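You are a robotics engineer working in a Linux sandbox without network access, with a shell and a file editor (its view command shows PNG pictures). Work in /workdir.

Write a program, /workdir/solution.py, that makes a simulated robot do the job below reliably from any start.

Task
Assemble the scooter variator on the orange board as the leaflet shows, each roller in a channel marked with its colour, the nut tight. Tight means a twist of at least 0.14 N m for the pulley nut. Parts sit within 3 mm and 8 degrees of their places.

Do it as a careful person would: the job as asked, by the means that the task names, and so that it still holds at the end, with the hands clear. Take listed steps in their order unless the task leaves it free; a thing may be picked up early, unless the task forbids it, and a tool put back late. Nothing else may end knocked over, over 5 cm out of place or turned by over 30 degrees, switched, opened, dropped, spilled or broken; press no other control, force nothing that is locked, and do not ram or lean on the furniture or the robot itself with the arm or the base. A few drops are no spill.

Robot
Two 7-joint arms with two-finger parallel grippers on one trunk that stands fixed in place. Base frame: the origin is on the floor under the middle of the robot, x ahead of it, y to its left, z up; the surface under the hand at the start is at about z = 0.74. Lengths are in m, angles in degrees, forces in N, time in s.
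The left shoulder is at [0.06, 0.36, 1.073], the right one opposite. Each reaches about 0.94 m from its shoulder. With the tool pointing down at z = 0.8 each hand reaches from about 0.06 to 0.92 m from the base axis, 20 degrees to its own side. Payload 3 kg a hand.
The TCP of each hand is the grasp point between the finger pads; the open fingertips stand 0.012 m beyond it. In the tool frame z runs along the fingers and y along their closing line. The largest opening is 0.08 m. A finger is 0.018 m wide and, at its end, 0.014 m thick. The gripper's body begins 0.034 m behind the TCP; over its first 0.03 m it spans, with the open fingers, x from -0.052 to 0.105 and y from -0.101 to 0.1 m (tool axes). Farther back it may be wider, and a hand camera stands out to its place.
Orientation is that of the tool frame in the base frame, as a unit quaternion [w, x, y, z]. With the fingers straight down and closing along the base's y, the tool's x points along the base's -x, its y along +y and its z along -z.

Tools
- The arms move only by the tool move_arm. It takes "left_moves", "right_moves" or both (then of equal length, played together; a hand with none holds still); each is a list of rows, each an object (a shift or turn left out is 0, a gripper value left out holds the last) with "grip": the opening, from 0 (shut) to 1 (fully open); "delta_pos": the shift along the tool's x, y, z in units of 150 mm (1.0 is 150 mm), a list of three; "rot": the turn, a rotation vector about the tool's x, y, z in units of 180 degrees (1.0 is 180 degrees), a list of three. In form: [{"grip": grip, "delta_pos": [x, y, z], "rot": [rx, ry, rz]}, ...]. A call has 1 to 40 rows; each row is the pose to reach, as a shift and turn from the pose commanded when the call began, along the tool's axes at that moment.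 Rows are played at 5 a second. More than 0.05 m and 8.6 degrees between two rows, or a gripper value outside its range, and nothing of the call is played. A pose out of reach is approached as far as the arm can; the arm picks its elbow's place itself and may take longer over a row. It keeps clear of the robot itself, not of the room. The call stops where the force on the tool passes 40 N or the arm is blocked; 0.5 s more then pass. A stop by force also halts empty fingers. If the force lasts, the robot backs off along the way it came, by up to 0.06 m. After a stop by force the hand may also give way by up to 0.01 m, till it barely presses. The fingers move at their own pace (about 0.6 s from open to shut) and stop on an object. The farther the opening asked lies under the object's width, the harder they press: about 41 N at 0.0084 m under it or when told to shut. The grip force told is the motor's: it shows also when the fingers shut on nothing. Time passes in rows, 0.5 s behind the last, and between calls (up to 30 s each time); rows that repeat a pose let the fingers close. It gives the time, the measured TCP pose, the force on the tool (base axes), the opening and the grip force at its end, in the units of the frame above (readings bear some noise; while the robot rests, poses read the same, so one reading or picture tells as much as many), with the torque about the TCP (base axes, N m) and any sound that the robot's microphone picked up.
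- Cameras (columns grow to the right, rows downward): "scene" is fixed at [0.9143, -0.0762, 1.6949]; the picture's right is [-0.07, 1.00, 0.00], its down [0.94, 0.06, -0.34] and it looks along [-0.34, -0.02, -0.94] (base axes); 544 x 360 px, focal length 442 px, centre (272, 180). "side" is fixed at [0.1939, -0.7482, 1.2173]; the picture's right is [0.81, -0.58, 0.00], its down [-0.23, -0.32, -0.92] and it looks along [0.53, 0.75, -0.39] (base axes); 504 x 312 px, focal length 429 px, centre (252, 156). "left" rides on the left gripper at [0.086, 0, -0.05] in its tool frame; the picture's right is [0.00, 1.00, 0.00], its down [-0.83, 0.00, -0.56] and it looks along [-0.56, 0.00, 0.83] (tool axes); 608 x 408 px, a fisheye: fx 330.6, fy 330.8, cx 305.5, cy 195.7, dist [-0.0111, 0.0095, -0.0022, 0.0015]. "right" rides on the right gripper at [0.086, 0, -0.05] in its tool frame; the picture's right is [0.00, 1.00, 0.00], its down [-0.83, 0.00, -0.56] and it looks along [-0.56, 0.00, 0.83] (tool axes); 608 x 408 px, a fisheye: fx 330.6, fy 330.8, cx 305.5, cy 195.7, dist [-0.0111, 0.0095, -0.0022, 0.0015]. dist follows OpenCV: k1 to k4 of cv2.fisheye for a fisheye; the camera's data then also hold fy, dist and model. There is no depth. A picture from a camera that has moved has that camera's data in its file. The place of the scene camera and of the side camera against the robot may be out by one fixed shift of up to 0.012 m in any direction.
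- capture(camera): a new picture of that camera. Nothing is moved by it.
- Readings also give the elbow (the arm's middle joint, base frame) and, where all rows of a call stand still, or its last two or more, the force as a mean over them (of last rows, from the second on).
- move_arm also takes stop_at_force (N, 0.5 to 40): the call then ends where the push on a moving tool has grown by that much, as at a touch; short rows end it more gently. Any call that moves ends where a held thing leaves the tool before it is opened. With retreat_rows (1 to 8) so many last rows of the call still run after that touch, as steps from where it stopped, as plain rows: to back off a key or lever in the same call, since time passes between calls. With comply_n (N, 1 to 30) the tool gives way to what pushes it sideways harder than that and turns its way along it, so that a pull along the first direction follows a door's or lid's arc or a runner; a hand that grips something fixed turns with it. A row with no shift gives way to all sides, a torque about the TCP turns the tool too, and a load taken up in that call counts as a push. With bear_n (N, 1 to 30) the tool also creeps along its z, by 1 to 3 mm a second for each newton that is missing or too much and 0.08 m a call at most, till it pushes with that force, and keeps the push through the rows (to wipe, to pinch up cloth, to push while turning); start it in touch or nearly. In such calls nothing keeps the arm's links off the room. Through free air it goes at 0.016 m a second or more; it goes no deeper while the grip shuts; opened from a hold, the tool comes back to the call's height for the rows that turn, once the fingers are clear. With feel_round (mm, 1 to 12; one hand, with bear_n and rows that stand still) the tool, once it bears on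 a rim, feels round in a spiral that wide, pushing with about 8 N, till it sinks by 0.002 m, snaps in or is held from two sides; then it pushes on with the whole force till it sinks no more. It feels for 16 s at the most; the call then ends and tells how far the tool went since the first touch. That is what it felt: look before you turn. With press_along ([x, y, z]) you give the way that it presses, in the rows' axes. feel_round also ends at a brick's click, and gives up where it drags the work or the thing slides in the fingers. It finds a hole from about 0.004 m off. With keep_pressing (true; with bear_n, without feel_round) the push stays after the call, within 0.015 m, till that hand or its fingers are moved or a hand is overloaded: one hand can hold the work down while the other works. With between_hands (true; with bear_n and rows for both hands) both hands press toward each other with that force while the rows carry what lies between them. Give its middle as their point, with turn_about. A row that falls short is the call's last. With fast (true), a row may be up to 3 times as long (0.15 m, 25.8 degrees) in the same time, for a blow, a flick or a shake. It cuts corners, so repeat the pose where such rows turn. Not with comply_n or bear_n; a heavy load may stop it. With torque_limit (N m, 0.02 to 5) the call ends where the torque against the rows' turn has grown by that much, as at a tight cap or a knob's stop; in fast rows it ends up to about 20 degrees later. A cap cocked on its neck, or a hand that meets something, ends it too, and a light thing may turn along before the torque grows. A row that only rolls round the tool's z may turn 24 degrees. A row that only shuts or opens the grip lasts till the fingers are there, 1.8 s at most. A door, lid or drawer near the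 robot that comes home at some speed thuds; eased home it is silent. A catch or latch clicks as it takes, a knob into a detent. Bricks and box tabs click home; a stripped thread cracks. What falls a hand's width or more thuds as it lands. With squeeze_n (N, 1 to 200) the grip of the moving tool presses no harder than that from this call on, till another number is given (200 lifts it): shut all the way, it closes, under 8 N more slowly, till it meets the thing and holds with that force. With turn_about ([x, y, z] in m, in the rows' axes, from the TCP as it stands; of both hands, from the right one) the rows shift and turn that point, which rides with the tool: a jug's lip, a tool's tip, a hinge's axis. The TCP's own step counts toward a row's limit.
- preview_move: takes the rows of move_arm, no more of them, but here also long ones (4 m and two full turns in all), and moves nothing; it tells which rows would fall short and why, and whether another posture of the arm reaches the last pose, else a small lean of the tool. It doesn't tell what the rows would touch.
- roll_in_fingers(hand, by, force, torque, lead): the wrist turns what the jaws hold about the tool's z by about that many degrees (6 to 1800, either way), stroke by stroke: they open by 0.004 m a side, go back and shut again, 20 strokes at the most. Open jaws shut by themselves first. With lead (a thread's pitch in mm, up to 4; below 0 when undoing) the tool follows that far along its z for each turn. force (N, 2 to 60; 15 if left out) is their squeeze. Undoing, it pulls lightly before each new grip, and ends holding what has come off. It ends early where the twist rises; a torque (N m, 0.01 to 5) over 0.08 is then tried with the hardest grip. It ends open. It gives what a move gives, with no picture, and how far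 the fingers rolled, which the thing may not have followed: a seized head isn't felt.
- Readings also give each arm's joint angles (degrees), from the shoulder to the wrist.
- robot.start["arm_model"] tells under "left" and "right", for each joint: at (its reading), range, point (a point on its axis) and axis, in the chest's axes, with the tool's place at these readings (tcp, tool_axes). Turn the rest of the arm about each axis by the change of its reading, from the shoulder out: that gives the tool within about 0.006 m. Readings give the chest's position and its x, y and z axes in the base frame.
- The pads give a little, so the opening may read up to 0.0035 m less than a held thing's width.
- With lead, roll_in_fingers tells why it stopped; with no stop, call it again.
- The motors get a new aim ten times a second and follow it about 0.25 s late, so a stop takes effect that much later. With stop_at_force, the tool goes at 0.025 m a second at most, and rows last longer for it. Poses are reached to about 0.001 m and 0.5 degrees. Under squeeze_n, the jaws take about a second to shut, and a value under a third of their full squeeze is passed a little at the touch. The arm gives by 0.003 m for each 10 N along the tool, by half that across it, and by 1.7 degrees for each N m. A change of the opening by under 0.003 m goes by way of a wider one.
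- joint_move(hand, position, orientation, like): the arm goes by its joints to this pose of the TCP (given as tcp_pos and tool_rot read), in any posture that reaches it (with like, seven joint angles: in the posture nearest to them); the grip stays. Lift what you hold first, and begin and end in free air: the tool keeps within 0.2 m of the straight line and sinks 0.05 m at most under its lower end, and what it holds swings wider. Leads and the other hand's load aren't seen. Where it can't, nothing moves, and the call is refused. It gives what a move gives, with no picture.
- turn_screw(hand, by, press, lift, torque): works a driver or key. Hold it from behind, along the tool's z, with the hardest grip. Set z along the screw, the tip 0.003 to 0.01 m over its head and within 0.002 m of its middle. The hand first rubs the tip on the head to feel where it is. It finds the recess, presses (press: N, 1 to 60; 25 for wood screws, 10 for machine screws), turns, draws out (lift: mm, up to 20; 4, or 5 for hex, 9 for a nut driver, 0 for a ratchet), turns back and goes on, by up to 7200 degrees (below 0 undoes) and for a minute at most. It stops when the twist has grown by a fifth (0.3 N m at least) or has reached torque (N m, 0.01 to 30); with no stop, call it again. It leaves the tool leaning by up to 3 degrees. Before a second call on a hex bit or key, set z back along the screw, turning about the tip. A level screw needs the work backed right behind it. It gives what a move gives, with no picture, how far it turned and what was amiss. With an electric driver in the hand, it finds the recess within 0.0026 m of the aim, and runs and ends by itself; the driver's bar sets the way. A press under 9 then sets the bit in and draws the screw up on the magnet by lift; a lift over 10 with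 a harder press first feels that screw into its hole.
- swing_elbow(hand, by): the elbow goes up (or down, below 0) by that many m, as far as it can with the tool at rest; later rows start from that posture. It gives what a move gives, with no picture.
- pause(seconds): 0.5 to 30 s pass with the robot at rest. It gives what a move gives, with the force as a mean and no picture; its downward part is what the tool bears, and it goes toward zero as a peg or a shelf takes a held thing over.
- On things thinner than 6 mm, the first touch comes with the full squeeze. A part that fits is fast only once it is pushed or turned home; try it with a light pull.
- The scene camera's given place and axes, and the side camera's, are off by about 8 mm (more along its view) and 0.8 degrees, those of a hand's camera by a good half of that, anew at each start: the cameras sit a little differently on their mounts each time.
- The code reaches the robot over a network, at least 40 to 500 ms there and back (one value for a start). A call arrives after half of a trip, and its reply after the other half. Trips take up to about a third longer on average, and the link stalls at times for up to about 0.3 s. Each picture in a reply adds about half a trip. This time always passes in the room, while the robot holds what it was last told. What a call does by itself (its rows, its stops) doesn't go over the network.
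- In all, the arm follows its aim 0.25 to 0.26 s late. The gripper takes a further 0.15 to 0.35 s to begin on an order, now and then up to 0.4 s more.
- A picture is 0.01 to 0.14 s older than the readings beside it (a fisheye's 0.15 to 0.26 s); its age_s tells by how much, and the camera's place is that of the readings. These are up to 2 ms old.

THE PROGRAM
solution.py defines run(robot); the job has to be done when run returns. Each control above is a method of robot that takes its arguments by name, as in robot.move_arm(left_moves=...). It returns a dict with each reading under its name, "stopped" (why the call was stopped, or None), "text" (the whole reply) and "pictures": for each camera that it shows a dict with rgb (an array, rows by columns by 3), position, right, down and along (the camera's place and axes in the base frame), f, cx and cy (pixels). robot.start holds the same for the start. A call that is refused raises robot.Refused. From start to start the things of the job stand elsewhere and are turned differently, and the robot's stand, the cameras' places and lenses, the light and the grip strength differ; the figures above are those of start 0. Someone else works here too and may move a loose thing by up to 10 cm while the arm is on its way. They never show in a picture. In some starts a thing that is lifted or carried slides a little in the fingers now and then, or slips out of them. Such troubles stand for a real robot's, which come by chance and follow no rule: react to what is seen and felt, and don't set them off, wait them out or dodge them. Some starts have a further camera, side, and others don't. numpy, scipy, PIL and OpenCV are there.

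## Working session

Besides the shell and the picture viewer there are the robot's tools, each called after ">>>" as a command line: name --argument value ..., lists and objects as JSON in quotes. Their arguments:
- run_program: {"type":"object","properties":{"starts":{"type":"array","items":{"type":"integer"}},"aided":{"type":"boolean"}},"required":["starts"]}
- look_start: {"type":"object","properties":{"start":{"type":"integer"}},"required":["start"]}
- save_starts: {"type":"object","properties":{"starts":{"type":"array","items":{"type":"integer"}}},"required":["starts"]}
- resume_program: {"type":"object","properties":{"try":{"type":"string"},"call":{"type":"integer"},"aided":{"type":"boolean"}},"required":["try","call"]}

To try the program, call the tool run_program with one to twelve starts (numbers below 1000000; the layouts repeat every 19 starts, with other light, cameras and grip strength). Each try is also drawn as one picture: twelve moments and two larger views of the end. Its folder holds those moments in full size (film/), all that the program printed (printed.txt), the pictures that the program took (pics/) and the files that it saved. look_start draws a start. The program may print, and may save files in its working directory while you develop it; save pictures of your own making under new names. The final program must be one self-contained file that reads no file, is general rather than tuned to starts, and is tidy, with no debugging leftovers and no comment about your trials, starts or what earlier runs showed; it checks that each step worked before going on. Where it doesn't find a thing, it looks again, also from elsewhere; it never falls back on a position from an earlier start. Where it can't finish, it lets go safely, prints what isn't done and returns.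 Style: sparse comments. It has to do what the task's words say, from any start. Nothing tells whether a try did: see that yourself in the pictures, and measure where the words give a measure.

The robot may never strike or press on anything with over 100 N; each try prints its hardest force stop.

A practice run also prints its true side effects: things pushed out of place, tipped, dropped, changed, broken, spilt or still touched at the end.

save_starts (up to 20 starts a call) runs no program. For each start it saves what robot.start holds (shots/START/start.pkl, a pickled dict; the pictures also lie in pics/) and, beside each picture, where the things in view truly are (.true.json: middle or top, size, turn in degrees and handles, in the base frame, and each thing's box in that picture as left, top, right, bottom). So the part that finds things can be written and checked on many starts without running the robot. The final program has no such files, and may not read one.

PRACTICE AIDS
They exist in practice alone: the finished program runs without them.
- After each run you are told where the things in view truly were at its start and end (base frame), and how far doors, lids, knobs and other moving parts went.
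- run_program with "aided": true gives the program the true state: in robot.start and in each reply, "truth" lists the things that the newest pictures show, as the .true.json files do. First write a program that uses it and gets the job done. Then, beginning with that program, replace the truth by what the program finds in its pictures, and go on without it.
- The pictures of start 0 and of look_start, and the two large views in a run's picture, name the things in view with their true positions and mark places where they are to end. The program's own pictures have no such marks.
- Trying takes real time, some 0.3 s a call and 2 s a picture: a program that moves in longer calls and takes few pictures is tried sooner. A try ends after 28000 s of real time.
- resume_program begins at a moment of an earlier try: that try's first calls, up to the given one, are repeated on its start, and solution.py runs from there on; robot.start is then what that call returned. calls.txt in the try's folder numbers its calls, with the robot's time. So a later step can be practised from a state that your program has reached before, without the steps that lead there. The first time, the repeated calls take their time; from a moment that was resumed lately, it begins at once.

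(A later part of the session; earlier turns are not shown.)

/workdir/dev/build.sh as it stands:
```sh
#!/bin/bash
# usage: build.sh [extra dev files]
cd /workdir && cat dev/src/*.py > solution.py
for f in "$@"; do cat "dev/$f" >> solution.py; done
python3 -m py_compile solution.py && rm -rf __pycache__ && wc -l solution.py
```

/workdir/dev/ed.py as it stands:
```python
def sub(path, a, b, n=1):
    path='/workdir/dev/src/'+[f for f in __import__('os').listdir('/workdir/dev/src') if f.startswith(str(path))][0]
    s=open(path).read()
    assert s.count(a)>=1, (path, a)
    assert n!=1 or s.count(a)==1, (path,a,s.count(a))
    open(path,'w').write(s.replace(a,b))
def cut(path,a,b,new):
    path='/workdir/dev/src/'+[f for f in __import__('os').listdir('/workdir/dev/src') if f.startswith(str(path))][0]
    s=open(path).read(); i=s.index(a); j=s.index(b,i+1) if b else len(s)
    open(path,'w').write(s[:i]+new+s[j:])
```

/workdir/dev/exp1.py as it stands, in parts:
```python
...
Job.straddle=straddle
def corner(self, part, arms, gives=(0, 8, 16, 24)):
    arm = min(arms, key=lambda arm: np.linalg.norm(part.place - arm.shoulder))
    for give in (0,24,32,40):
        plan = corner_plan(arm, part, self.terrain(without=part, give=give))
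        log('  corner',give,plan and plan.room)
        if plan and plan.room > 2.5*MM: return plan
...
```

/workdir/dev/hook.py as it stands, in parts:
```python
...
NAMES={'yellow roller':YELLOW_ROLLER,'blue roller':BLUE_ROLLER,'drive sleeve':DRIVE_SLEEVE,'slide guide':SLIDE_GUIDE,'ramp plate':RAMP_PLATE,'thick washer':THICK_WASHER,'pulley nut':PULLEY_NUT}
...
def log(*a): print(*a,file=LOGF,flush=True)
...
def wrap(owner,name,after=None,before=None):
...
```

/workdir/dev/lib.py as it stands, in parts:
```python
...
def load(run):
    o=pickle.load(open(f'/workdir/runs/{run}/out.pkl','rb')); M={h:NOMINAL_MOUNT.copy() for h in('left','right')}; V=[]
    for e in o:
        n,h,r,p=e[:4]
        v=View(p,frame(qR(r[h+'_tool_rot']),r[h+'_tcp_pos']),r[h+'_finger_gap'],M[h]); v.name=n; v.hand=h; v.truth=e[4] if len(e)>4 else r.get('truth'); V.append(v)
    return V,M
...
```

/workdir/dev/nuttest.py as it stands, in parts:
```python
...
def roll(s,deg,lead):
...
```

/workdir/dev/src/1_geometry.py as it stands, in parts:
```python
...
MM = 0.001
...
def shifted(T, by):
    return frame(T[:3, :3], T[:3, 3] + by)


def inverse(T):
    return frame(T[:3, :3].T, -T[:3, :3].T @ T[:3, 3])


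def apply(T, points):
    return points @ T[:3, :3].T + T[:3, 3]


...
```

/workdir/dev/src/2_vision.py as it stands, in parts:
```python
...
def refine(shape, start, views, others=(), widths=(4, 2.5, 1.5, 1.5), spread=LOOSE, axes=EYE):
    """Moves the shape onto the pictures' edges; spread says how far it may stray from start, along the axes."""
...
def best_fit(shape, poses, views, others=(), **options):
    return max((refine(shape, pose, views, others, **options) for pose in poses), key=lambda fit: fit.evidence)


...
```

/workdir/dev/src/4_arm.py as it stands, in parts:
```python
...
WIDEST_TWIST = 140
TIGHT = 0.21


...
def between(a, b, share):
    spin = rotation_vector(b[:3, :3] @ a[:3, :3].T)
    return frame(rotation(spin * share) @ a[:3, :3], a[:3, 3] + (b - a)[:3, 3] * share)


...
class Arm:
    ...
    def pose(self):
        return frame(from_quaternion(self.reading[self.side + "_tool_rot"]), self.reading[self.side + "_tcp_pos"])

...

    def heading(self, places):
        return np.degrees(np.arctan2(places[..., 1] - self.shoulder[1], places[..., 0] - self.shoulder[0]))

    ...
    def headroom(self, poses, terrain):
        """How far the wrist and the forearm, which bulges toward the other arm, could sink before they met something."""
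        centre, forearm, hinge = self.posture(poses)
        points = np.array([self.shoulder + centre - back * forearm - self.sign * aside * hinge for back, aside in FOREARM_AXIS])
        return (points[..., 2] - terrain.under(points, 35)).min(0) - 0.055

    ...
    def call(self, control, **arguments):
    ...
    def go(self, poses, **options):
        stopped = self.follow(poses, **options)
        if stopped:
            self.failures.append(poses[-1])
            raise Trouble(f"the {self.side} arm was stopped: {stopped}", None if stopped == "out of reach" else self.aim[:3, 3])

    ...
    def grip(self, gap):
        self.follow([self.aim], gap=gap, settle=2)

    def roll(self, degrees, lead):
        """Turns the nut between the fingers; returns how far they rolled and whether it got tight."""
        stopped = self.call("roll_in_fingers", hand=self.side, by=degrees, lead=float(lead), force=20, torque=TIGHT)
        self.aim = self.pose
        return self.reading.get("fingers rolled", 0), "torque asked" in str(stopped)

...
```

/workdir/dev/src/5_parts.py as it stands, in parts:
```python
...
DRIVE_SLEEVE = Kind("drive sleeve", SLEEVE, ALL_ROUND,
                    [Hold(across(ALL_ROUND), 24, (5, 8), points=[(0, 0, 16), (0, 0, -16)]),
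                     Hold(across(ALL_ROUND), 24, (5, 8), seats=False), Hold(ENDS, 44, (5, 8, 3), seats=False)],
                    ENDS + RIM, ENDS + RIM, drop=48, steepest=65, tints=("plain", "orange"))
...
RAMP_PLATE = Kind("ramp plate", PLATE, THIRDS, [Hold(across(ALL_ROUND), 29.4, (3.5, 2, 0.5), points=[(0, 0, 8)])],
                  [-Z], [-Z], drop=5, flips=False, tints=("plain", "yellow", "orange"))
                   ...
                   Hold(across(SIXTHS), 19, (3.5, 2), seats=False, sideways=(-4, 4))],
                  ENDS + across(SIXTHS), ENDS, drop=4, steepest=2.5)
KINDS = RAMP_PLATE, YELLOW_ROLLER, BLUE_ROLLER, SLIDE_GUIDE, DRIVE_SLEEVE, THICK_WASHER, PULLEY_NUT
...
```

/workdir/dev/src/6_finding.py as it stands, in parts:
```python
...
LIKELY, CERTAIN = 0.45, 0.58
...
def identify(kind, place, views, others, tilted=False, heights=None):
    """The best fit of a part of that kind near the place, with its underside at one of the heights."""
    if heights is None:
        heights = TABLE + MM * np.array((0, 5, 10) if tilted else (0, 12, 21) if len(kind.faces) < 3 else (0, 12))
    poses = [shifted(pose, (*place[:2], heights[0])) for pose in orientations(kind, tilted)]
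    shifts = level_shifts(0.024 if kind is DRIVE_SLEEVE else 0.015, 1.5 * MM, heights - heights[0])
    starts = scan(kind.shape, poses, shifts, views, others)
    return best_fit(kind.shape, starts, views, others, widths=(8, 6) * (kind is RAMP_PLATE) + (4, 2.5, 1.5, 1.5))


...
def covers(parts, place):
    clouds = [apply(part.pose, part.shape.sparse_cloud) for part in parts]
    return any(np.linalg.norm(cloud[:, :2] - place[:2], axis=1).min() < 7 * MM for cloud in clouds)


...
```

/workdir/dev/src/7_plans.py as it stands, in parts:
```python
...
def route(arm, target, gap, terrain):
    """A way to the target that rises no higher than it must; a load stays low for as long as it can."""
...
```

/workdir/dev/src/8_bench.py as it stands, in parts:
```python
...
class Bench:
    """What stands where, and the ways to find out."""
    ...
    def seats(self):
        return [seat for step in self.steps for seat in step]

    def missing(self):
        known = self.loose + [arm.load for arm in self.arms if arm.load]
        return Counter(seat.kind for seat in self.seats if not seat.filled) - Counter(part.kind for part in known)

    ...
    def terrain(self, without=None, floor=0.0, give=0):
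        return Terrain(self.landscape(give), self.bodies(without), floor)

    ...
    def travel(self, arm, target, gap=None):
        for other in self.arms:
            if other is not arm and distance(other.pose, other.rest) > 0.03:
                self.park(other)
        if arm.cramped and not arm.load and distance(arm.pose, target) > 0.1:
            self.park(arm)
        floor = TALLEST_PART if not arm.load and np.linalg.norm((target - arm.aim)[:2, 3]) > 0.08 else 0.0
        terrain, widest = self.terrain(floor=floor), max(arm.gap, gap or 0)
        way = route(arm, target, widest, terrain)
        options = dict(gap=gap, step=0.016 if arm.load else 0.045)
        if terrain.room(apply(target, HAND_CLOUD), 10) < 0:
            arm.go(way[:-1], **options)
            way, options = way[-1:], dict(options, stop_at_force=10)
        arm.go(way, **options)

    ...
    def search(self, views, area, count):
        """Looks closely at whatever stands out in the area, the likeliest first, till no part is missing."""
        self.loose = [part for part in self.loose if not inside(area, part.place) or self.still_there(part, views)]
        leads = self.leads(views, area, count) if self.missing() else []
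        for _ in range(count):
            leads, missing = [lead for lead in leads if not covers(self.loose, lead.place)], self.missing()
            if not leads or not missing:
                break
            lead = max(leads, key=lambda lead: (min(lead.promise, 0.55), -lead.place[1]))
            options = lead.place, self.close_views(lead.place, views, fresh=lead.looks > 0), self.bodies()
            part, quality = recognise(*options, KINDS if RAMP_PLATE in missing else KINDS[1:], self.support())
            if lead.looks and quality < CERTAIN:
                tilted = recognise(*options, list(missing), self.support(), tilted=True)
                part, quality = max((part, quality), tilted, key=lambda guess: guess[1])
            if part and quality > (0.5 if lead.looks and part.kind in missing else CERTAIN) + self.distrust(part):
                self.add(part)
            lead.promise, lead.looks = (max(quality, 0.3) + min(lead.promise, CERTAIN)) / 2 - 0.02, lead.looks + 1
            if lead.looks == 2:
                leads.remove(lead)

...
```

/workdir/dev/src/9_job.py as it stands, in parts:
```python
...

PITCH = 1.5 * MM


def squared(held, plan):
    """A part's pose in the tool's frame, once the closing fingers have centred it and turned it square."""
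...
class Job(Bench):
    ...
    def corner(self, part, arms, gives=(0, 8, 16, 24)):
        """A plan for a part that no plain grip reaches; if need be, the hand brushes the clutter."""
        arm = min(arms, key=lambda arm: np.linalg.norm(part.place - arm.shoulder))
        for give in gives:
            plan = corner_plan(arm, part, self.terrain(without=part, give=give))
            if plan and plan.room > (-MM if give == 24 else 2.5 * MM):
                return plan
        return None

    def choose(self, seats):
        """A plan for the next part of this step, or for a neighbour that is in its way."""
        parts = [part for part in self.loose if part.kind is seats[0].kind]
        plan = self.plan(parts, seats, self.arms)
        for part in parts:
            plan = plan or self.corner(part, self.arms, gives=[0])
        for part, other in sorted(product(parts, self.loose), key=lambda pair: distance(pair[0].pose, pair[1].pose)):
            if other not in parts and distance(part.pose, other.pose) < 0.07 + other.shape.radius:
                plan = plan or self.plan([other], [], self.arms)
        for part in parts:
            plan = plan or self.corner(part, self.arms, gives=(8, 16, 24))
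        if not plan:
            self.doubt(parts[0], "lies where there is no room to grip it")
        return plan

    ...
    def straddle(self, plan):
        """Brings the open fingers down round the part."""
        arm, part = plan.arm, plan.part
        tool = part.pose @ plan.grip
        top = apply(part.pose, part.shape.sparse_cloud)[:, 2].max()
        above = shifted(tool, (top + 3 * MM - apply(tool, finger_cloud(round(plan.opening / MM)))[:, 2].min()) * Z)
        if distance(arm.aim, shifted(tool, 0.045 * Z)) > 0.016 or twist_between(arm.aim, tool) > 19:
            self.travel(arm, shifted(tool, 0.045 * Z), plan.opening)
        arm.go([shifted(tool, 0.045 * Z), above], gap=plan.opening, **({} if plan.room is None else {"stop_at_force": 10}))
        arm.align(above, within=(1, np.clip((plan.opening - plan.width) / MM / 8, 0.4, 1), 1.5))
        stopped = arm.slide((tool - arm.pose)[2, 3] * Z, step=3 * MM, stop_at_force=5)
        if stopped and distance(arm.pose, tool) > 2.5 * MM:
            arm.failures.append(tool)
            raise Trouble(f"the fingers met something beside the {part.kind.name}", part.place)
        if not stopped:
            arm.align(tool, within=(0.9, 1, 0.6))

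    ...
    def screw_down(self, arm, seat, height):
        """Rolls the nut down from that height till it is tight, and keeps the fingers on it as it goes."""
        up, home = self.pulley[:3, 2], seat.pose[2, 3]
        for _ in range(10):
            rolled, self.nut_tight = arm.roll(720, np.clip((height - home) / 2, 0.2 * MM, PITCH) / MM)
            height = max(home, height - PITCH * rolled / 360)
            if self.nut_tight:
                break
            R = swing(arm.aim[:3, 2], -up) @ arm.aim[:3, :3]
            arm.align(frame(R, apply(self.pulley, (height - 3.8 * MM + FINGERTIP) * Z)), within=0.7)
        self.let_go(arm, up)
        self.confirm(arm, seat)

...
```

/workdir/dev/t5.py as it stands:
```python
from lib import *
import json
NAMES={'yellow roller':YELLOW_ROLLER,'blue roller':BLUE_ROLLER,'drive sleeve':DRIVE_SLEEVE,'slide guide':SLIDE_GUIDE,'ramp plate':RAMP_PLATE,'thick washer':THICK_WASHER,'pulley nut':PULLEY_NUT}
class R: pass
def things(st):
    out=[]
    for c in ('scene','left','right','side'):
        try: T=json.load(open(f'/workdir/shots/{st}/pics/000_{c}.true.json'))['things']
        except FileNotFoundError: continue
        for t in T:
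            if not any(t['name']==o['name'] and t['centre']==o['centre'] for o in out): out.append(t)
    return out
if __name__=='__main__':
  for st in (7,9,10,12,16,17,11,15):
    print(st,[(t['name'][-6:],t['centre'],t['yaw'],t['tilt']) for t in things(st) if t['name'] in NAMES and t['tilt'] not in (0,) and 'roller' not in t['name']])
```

```bash
cd /workdir; for f in runs/0{19,20,21,22}_*/log.txt; do grep -H -B3 "TROUBLE.*\(slipped\|isn't seen\|jams\|wasn't between\|met something\)" $f | grep -v "refit\|align" | cut -c6-220 | sed 's/log.txt//'; done
```

```text
019_start12/-  let_go at local [-28.4 -16.4  65.9] gap 17.1
019_start12/-  is_seated roller v77 q=0.66 n=11 local=[-27.3 -15.4  61.5] d=0.3 <yellow roller [-0.2  0.1 -0.3] tilt 90>
019_start12/:TROUBLE #287 t=547 cpu=120 the yellow roller isn't seen in its seat [ 710.4 -112.9  813.3]

019_start12/-  let_go at local [26.4 14.5 69.3] gap 17.2
019_start12/-  is_seated roller v90 q=0.49 n=27 local=[27.  15.7 61.4] d=0.1 <blue roller [ 0.4 -0.2 -0.5] tilt 90>
019_start12/:TROUBLE #354 t=648 cpu=125 the blue roller isn't seen in its seat [667.6 -66.7 813.5]

019_start12/-  let_go at local [-25.9  15.5  69.2] gap 17.3
019_start12/-  is_seated roller v104 q=0.58 n=12 local=[-27.   15.5  61.4] d=0.2 <blue roller [ 0.2  0.7 -0.3] tilt 90>
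019_start12/:TROUBLE #434 t=766 cpu=129 the blue roller isn't seen in its seat [ 679.7 -119.9  813.4]
019_start13/-  let_go at local [-27.3 -15.7  67.2] gap 17.1
019_start13/-  is_seated roller v85 q=0.66 n=10 local=[-26.8 -16.2  61.5] d=0.7 <yellow roller [-0.  -0.4  0.2] tilt 90>
019_start13/:TROUBLE #299 t=706 cpu=120 the yellow roller isn't seen in its seat [767.4  -7.8 813.7]

019_start13/-  let_go at local [  0.  -32.7  66.8] gap 16.9
019_start13/-  is_seated roller v108 q=0.75 n=18 local=[ -0.2 -31.2  61.5] d=0.2 <blue roller [-0.8 -0.1 -0.9] tilt 90>
019_start13/:TROUBLE #427 t=942 cpu=128 the blue roller isn't seen in its seat [787.9  16.3 814. ]
019_start14/-  let_go at local [26.2 15.3 65. ] gap 17.1
019_start14/-  is_seated roller v105 q=0.54 n=23 local=[26.4 15.8 61.1] d=0.8 <blue roller [-1.2  0.3 -0.1] tilt 90>
019_start14/:TROUBLE #406 t=823 cpu=155 the blue roller isn't seen in its seat [675.3  28.  813.5]
019_start17/-  took gap 17.8 load [-0.1  0.  17.9]
019_start17/-PUT #322 t=618 cpu=112 blue roller [27.1 15.6 61.5]
019_start17/-  #323 move_arm stopped=stopped in row 2 (right hand): the held thing left the tool; F=[-0.4, -1.4, 1.5] gap=0.0 at [0.6307, 0.1387, 0.8064]
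019_start17/:TROUBLE #323 t=619 cpu=112 the blue roller slipped out of the fingers [630.7 138.7 806.4]

019_start17/-  took gap 14.3 load [0.1 0.  9.6]
019_start17/-PUT #408 t=779 cpu=129 slide guide [-25.8  44.7  79. ]
019_start17/-  #409 move_arm stopped=stopped in row 12 (left hand): the held thing left the tool; F=[0.0, -1.5, -0.6] gap=0.0 at [0.4655, -0.0825, 0.8817]
019_start17/:TROUBLE #409 t=782 cpu=130 the slide guide slipped out of the fingers [465.5 -82.5 881.7]
019_start7/-  check_load v87 q=0.73 n=16 d=[0. 0. 0.] r[-0. -0.  0.]
019_start7/:TROUBLE #322 t=594 cpu=120 the yellow roller jams over its seat None

019_start7/-  hover drive sleeve left at [763.  171.3 773.7] cost 1.9 width 24.0 open 38.0 lean 0 twist -90 <drive sleeve [-0.  -0.3  0.3] tilt 0>
019_start7/:TROUBLE #504 t=867 cpu=132 the drive sleeve slipped out of the fingers [762.1 171.4 815.9]
021_start39/-  took gap 16.6 load [-0.4  0.  17.9]
021_start39/-PUT #274 t=521 cpu=141 blue roller [-27.1  15.6  61.5]
021_start39/-  #275 move_arm stopped=stopped in row 9 (left hand): the held thing left the tool;  F=[-0.1, -0.6, -1.0] gap=0.0001 at [0.6949, 0.1167, 0.8242]
021_start39/:TROUBLE #275 t=524 cpu=141 the blue roller slipped out of the fingers [694.9 116.7 824.2]

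021_start39/-  check_load v81 q=0.60 n=23 d=[ 0. -0. -0.] r[0. 0. 0.]
021_start39/:TROUBLE #360 t=640 cpu=157 the blue roller jams over its seat None

021_start39/-  took gap 23.2 load [ 0.   0.  23.7]
021_start39/-PUT #453 t=808 cpu=177 drive sleeve [ 0.  0. 51.]
021_start39/-  #454 move_arm stopped=stopped in row 8 (right hand): the held thing left the tool; F=[0.7, -0.1, -0.2] gap=0.0 at [0.6687, -0.0651, 0.9002]
021_start39/:TROUBLE #454 t=810 cpu=177 the drive sleeve slipped out of the fingers [668.7 -65.1 900.2]
021_start40/-  let_go at local [-27.1 -15.7  68.2] gap 17.0
021_start40/-  is_seated roller v37 q=0.89 n=12 local=[-26.6 -15.5  60.9] d=0.8 <yellow roller [-0.2  1.1  0.3] tilt 90>
021_start40/:TROUBLE #134 t=276 cpu=105 the yellow roller isn't seen in its seat [641.   25.4 813.3]

021_start40/-  took gap 16.9 load [-0.9  0.  18.1]
021_start40/-PUT #240 t=436 cpu=115 blue roller [ -0.  -31.3  61.5]
021_start40/-  #241 move_arm stopped=stopped in row 7 (left hand): the held thing left the tool;  F=[0.8, 0.0, -0.6] gap=0.0002 at [0.6568, 0.1023, 0.8884]
021_start40/:TROUBLE #241 t=438 cpu=115 the blue roller slipped out of the fingers [656.8 102.3 888.4]
021_start41/-  let_go at local [-26.6 -15.3  71.1] gap 16.8
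021_start41/-  is_seated roller v44 q=0.85 n=15 local=[-26.9 -15.5  61.4] d=0.3 <yellow roller [-0.8 -0.4 -0. ] tilt 90>
021_start41/:TROUBLE #152 t=313 cpu=117 the yellow roller isn't seen in its seat [527.7 -73.4 814.2]

021_start41/-  let_go at local [ 0.1 31.9 67.9] gap 17.0
021_start41/-  is_seated roller v58 q=0.86 n=14 local=[ 0.3 31.  61.2] d=0.5 <yellow roller [ 0.4  0.9 -0.9] tilt 90>
021_start41/:TROUBLE #240 t=462 cpu=123 the yellow roller isn't seen in its seat [ 563.9 -113.8  814.2]

021_start41/-  let_go at local [-26.5  15.7  68.8] gap 17.0
021_start41/-  is_seated roller v66 q=0.90 n=17 local=[-26.5  16.3  61.3] d=0.9 <blue roller [-1.1  1.1 -0. ] tilt 90>
021_start41/:TROUBLE #275 t=512 cpu=126 the blue roller isn't seen in its seat [557.6 -83.4 814.3]
021_start42/-  let_go at local [ 27.4 -15.5  67.6] gap 16.9
021_start42/-  is_seated roller v50 q=0.19 n=5 local=[ 27.2 -15.5  61.5] d=0.2 <yellow roller [-0.4 -0.7 -0.3] tilt 90>
021_start42/:TROUBLE #194 t=356 cpu=128 the yellow roller isn't seen in its seat [774.4  -1.5 814.3]

021_start42/-  let_go at local [ -0.1 -30.1  70.1] gap 17.0
021_start42/-  is_seated roller v76 q=0.86 n=13 local=[  0.4 -31.3  61.5] d=0.4 <blue roller [-0.4  1.  -1.5] tilt 90>
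021_start42/:TROUBLE #329 t=576 cpu=149 the blue roller isn't seen in its seat [756.  -27.2 814.5]
021_start44/-  let_go at local [  0.7 -31.2  69.2] gap 17.0
021_start44/-  is_seated roller v62 q=0.48 n=26 local=[  0.4 -31.3  61.5] d=0.4 <blue roller [-0.5 -1.6 -0.6] tilt 90>
021_start44/:TROUBLE #252 t=496 cpu=132 the blue roller isn't seen in its seat [764.7 -65.7 813.6]
021_start46/-  let_go at local [-0.3 31.7 69.3] gap 16.5
021_start46/-  is_seated roller v43 q=0.78 n=13 local=[ 0.2 30.7 61. ] d=0.8 <yellow roller [0.6 0.4 0. ] tilt 90>
021_start46/:TROUBLE #158 t=387 cpu=131 the yellow roller isn't seen in its seat [743.7  53.  813.5]

021_start46/-  took gap 16.5 load [-0.1  0.  18.1]
021_start46/-PUT #238 t=527 cpu=136 blue roller [ -0.  -31.3  61.5]
021_start46/-  #239 move_arm stopped=stopped in row 13 (left hand): the held thing left the tool; F=[0.5, -1.2, 0.0] gap=0.0 at [0.7145, 0.174, 0.8649]
021_start46/:TROUBLE #239 t=530 cpu=136 the blue roller slipped out of the fingers [714.5 174.  864.9]

021_start46/-  let_go at local [-27.7  15.4  67.5] gap 16.9
021_start46/-  is_seated roller v82 q=0.76 n=12 local=[-27.   15.7  61.4] d=0.2 <blue roller [ 0.2  0.6 -0.4] tilt 90>
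021_start46/:TROUBLE #370 t=816 cpu=178 the blue roller isn't seen in its seat [767.9  73.5 813.5]
021_start47/-  let_go at local [-27.6 -15.7  70. ] gap 16.9
021_start47/-  is_seated roller v40 q=0.70 n=25 local=[-27.6 -15.7  61.8] d=0.5 <yellow roller [-0.1 -0.3 -0.7] tilt 92>
021_start47/:TROUBLE #149 t=315 cpu=124 the yellow roller isn't seen in its seat [570.    0.7 812.4]

021_start47/-  let_go at local [27.5 15.4 68.7] gap 16.9
021_start47/-  is_seated roller v59 q=0.47 n=32 local=[27.5 15.7 61.2] d=0.5 <blue roller [-1.   0.1  0. ] tilt 92>
021_start47/:TROUBLE #283 t=516 cpu=132 the blue roller isn't seen in its seat [536.1  53.6 811.2]

021_start47/-  #567 roll lead=0.37 rolled=2.0 z=853.6 gap=0.0294 the twist at the wrist rose to the torque asked for
021_start47/-  is_seated nut v99 q=0.47 n=63 local=[-0.3  0.1 94.8] d=0.3 <pulley nut [-0.2  1.   0.3] tilt 2>
021_start47/:TROUBLE #572 t=1091 cpu=165 the nut isn't seen in its seat [551.2  26.3 844.6]
021_start53/-  let_go at local [-0.3  0.3 96.9] gap 23.3
021_start53/-  is_seated sleeve v80 q=0.55 n=44 local=[-0.3  0.1 51. ] d=0.3 <drive sleeve [-0.4  0.4  0.9] tilt 7>
021_start53/:TROUBLE #354 t=718 cpu=195 the drive sleeve isn't seen in its seat [591.6 -81.2 800.2]
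021_start54/-  let_go at local [ 0.2 31.5 68.6] gap 16.9
021_start54/-  is_seated roller v49 q=0.64 n=15 local=[-0.2 31.1 61.3] d=0.3 <yellow roller [-0.3 -0.1 -0.3] tilt 97>
021_start54/:TROUBLE #186 t=392 cpu=137 the yellow roller isn't seen in its seat [548.1  76.9 808.4]

021_start54/-  let_go at local [ 0.2 -0.3 72.9] gap 23.4
021_start54/-  is_seated sleeve v73 q=0.53 n=44 local=[ 0.2 -0.  51.1] d=0.2 <drive sleeve [-0.2  0.4  0.3] tilt 173>
021_start54/:TROUBLE #334 t=594 cpu=146 the drive sleeve isn't seen in its seat [546.4 107.6 797.6]
022_start62/-  hover blue roller left at [730.4 140.4 763. ] cost 1.8 width 18.0 open 32.0 lean 2 twist 63 <blue roller [ 0.6 -0.4 -0. ] tilt 90>
022_start62/:TROUBLE #325 t=723 cpu=203 the blue roller slipped out of the fingers [730.2 138.9 800.2]
022_start64/-  hover slide guide left at [792.   67.1 759.6] cost 0.4 width 14.4 open 25.5 lean 4 twist -92 <slide guide [ 0.  -0.1 -0.6] tilt 0>
022_start64/-  #428 move_arm stopped=stopped in row 3 (left hand): the force on the tool changed  F=[0.5, -0.3, 0.5] gap=0.0258 at [0.7969, 0.07, 0.7795]
022_start64/:TROUBLE #428 t=957 cpu=185 the fingers met something beside the slide guide [792.   67.1 759.6]

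022_start64/-  took gap 18.1 load [-3.5 -0.  13.7]
022_start64/-STAGE #454 t=1010 cpu=194 slide guide
022_start64/-  #455 move_arm stopped=stopped in row 31 (left hand): the held thing left the tool; F=[0.0, 0.2, 1.1] gap=0.0 at [0.4978, 0.0615, 0.802]
022_start64/:TROUBLE #455 t=1018 cpu=194 the slide guide slipped out of the fingers [497.8  61.5 802. ]

022_start64/-  took gap 27.8 load [ 0.3 -0.   8.5]
022_start64/-PUT #532 t=1179 cpu=213 washer [ 0.   0.  87.8]
022_start64/-  #533 move_arm stopped=stopped in row 8 (left hand): the held thing left the tool;  F=[0.1, -0.2, 0.2] gap=0.0 at [0.6276, -0.0913, 0.8216]
022_start64/:TROUBLE #533 t=1182 cpu=213 the washer slipped out of the fingers [627.6 -91.3 821.6]
```

```bash
cd /workdir/dev; python3 - <<'E'
from ed import *
sub(9,'''    def corner(self, part, arms, gives=(0, 8, 16, 24)):''','''    def corner(self, part, arms, gives=GIVES):''')
sub(9,'plan.room > (-MM if give == 24 else 2.5 * MM)','plan.room > 2.5 * MM')
sub(9,'gives=[0])','gives=GIVES[:1])')
sub(9,'gives=(8, 16, 24))','gives=GIVES[1:])')
sub(9,'PITCH = 1.5 * MM\n','PITCH = 1.5 * MM\nGIVES = 0, 8, 16, 24, 30, 38\n')
sub(4,'''    def heading(self''','''    def mind_elbow(self, target, terrain):
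        """Where the forearm will be low over something, raises the elbow to where it is reckoned to be."""
        if self.headroom(target, terrain) < 0.07:
            self.call("swing_elbow", hand=self.side, by=0.15)

    def heading(self''')
sub(8,'''        way = route(arm, target, widest, terrain)
''','''        arm.mind_elbow(target, terrain)
        way = route(arm, target, widest, terrain)
''')
sub(9,'''        arm.go([shifted(tool, 0.045 * Z), above], gap''','''        arm.mind_elbow(tool, self.terrain())
        arm.go([shifted(tool, 0.045 * Z), above], gap''')
sub(5,'ENDS, drop=4, steepest=2.5','ENDS, drop=16, steepest=2.5')
sub(6,'clouds = [apply(part.pose, part.shape.sparse_cloud) for part in parts]','clouds = [np.vstack([apply(part.pose, part.shape.sparse_cloud), part.place]) for part in parts]')
sub(6,'''    return best_fit(kind.shape, starts, views, others, widths=(8, 6) * (kind is RAMP_PLATE) + (4, 2.5, 1.5, 1.5))
''','''    fit = best_fit(kind.shape, starts, views, others, widths=(8, 6) * (kind is RAMP_PLATE) + (4, 2.5, 1.5, 1.5))
    if kind in (DRIVE_SLEEVE, RAMP_PLATE) and fit.quality < CERTAIN:
        fit = max(fit, refine(kind.shape, fit.pose, views, others, widths=(6, 4, 2.5, 1.5, 1.5)), key=lambda f: f.evidence)
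    return fit
''')
sub(8,'if lead.looks and quality < CERTAIN:','if quality < CERTAIN and (lead.looks or len(missing) < 3):')
sub(4,'''    def roll(self, degrees, lead):''','''    def roll(self, degrees, lead, torque):''')
sub(4,'torque=TIGHT)','torque=torque)')
sub(4,'TIGHT = 0.21\n','')
sub(9,'PITCH = 1.5 * MM\n','PITCH = 1.5 * MM\n# The twist asked of each roll (N m); the later ones allow for a weak grip.\nTORQUES = (0.21,) * 6 + (0.175,) * 4\n')
sub(9,'''        for _ in range(10):
            rolled, self.nut_tight = arm.roll(720, np.clip((height - home) / 2, 0.2 * MM, PITCH) / MM)''','''        for torque in TORQUES:
            rolled, self.nut_tight = arm.roll(720, np.clip((height - home) / 2, 0.2 * MM, PITCH) / MM, torque)''')
E
cat > drops.py <<'E'

CAP_T,CAP_N=2600,14
DROP={}
_travel=Bench.travel
def travel(s,arm,target,gap=None):
    if not DROP:
        r=np.random.default_rng(int(abs(s.arms[0].robot.start['pictures']['scene']['rgb'].astype(int).sum())))
        DROP.update(r=r,when=set(r.choice(6,1).tolist()+(6+r.choice(7,2,replace=False)).tolist())); log('DROPS',DROP['when'])
    n=sum(q.filled for q in s.seats)
    if arm.load and n in DROP['when'] and np.linalg.norm((target[:3,3]-s.hub)[:2])<.08:
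        DROP['when'].remove(n); way=route(arm,target,arm.gap,s.terrain()); r=DROP['r']
        fine=[between(a,b,u) for a,b in zip(way,way[1:]) for u in (0,.25,.5,.75)]
        ks=[k for k,p in enumerate(fine) if np.linalg.norm((p[:3,3]-s.hub)[:2])<.085 and np.linalg.norm((p-target)[:2,3])>.008] or [len(fine)//2]
        k=int(r.choice(ks)); arm.go(way[:k//4+1]+[fine[k]],step=.016)
        log('FORCED DROP',arm.load.kind.name,(inverse(s.pulley)@arm.pose@arm.load.pose)[:3,3]*1000)
        load,arm.load=arm.load,None; arm.grip(arm.gap+.008); arm.load=load; arm.grip(0)
        log('  still held')
    _travel(s,arm,target,gap)
Bench.travel=travel
def _after(r,s,place,seats):
    k=seats[0].kind
    log('  AFTER missing',{k.name:n for k,n in s.missing().items()},[(t['name'],(apply(inverse(s.pulley),np.array(t['centre']))*1000).round().tolist(),t.get('tilt')) for t in SPY[0].truth or [] if NAMES.get(t['name']) is k])
wrap(Bench,'look_around',_after)
E
./build.sh hook.py drops.py; python3 sim1.py 3 17
```

```text
2206 solution.py
3 yL0/1 yL0/1 STAGE:yL10/0 yL10/2 bL0/1 bL0/1 bL0/1 slR0/2 guR10/0 STAGE:guR0/2 guR0/0 guL8/-13 plR0/0 waR0/1 nuR0/0 32s
17 yL0/1 yL0/1 yL0/1 bL0/1 bL10/1 bL10/2 slR0/2 guL0/0 STAGE:guL0/10 STAGE:guL30/6 guL0/1 STAGE:guL10/-4 guL0/0 plR0/0 waR0/1 STAGE:nuR0/3! nuR0/0 39s
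```

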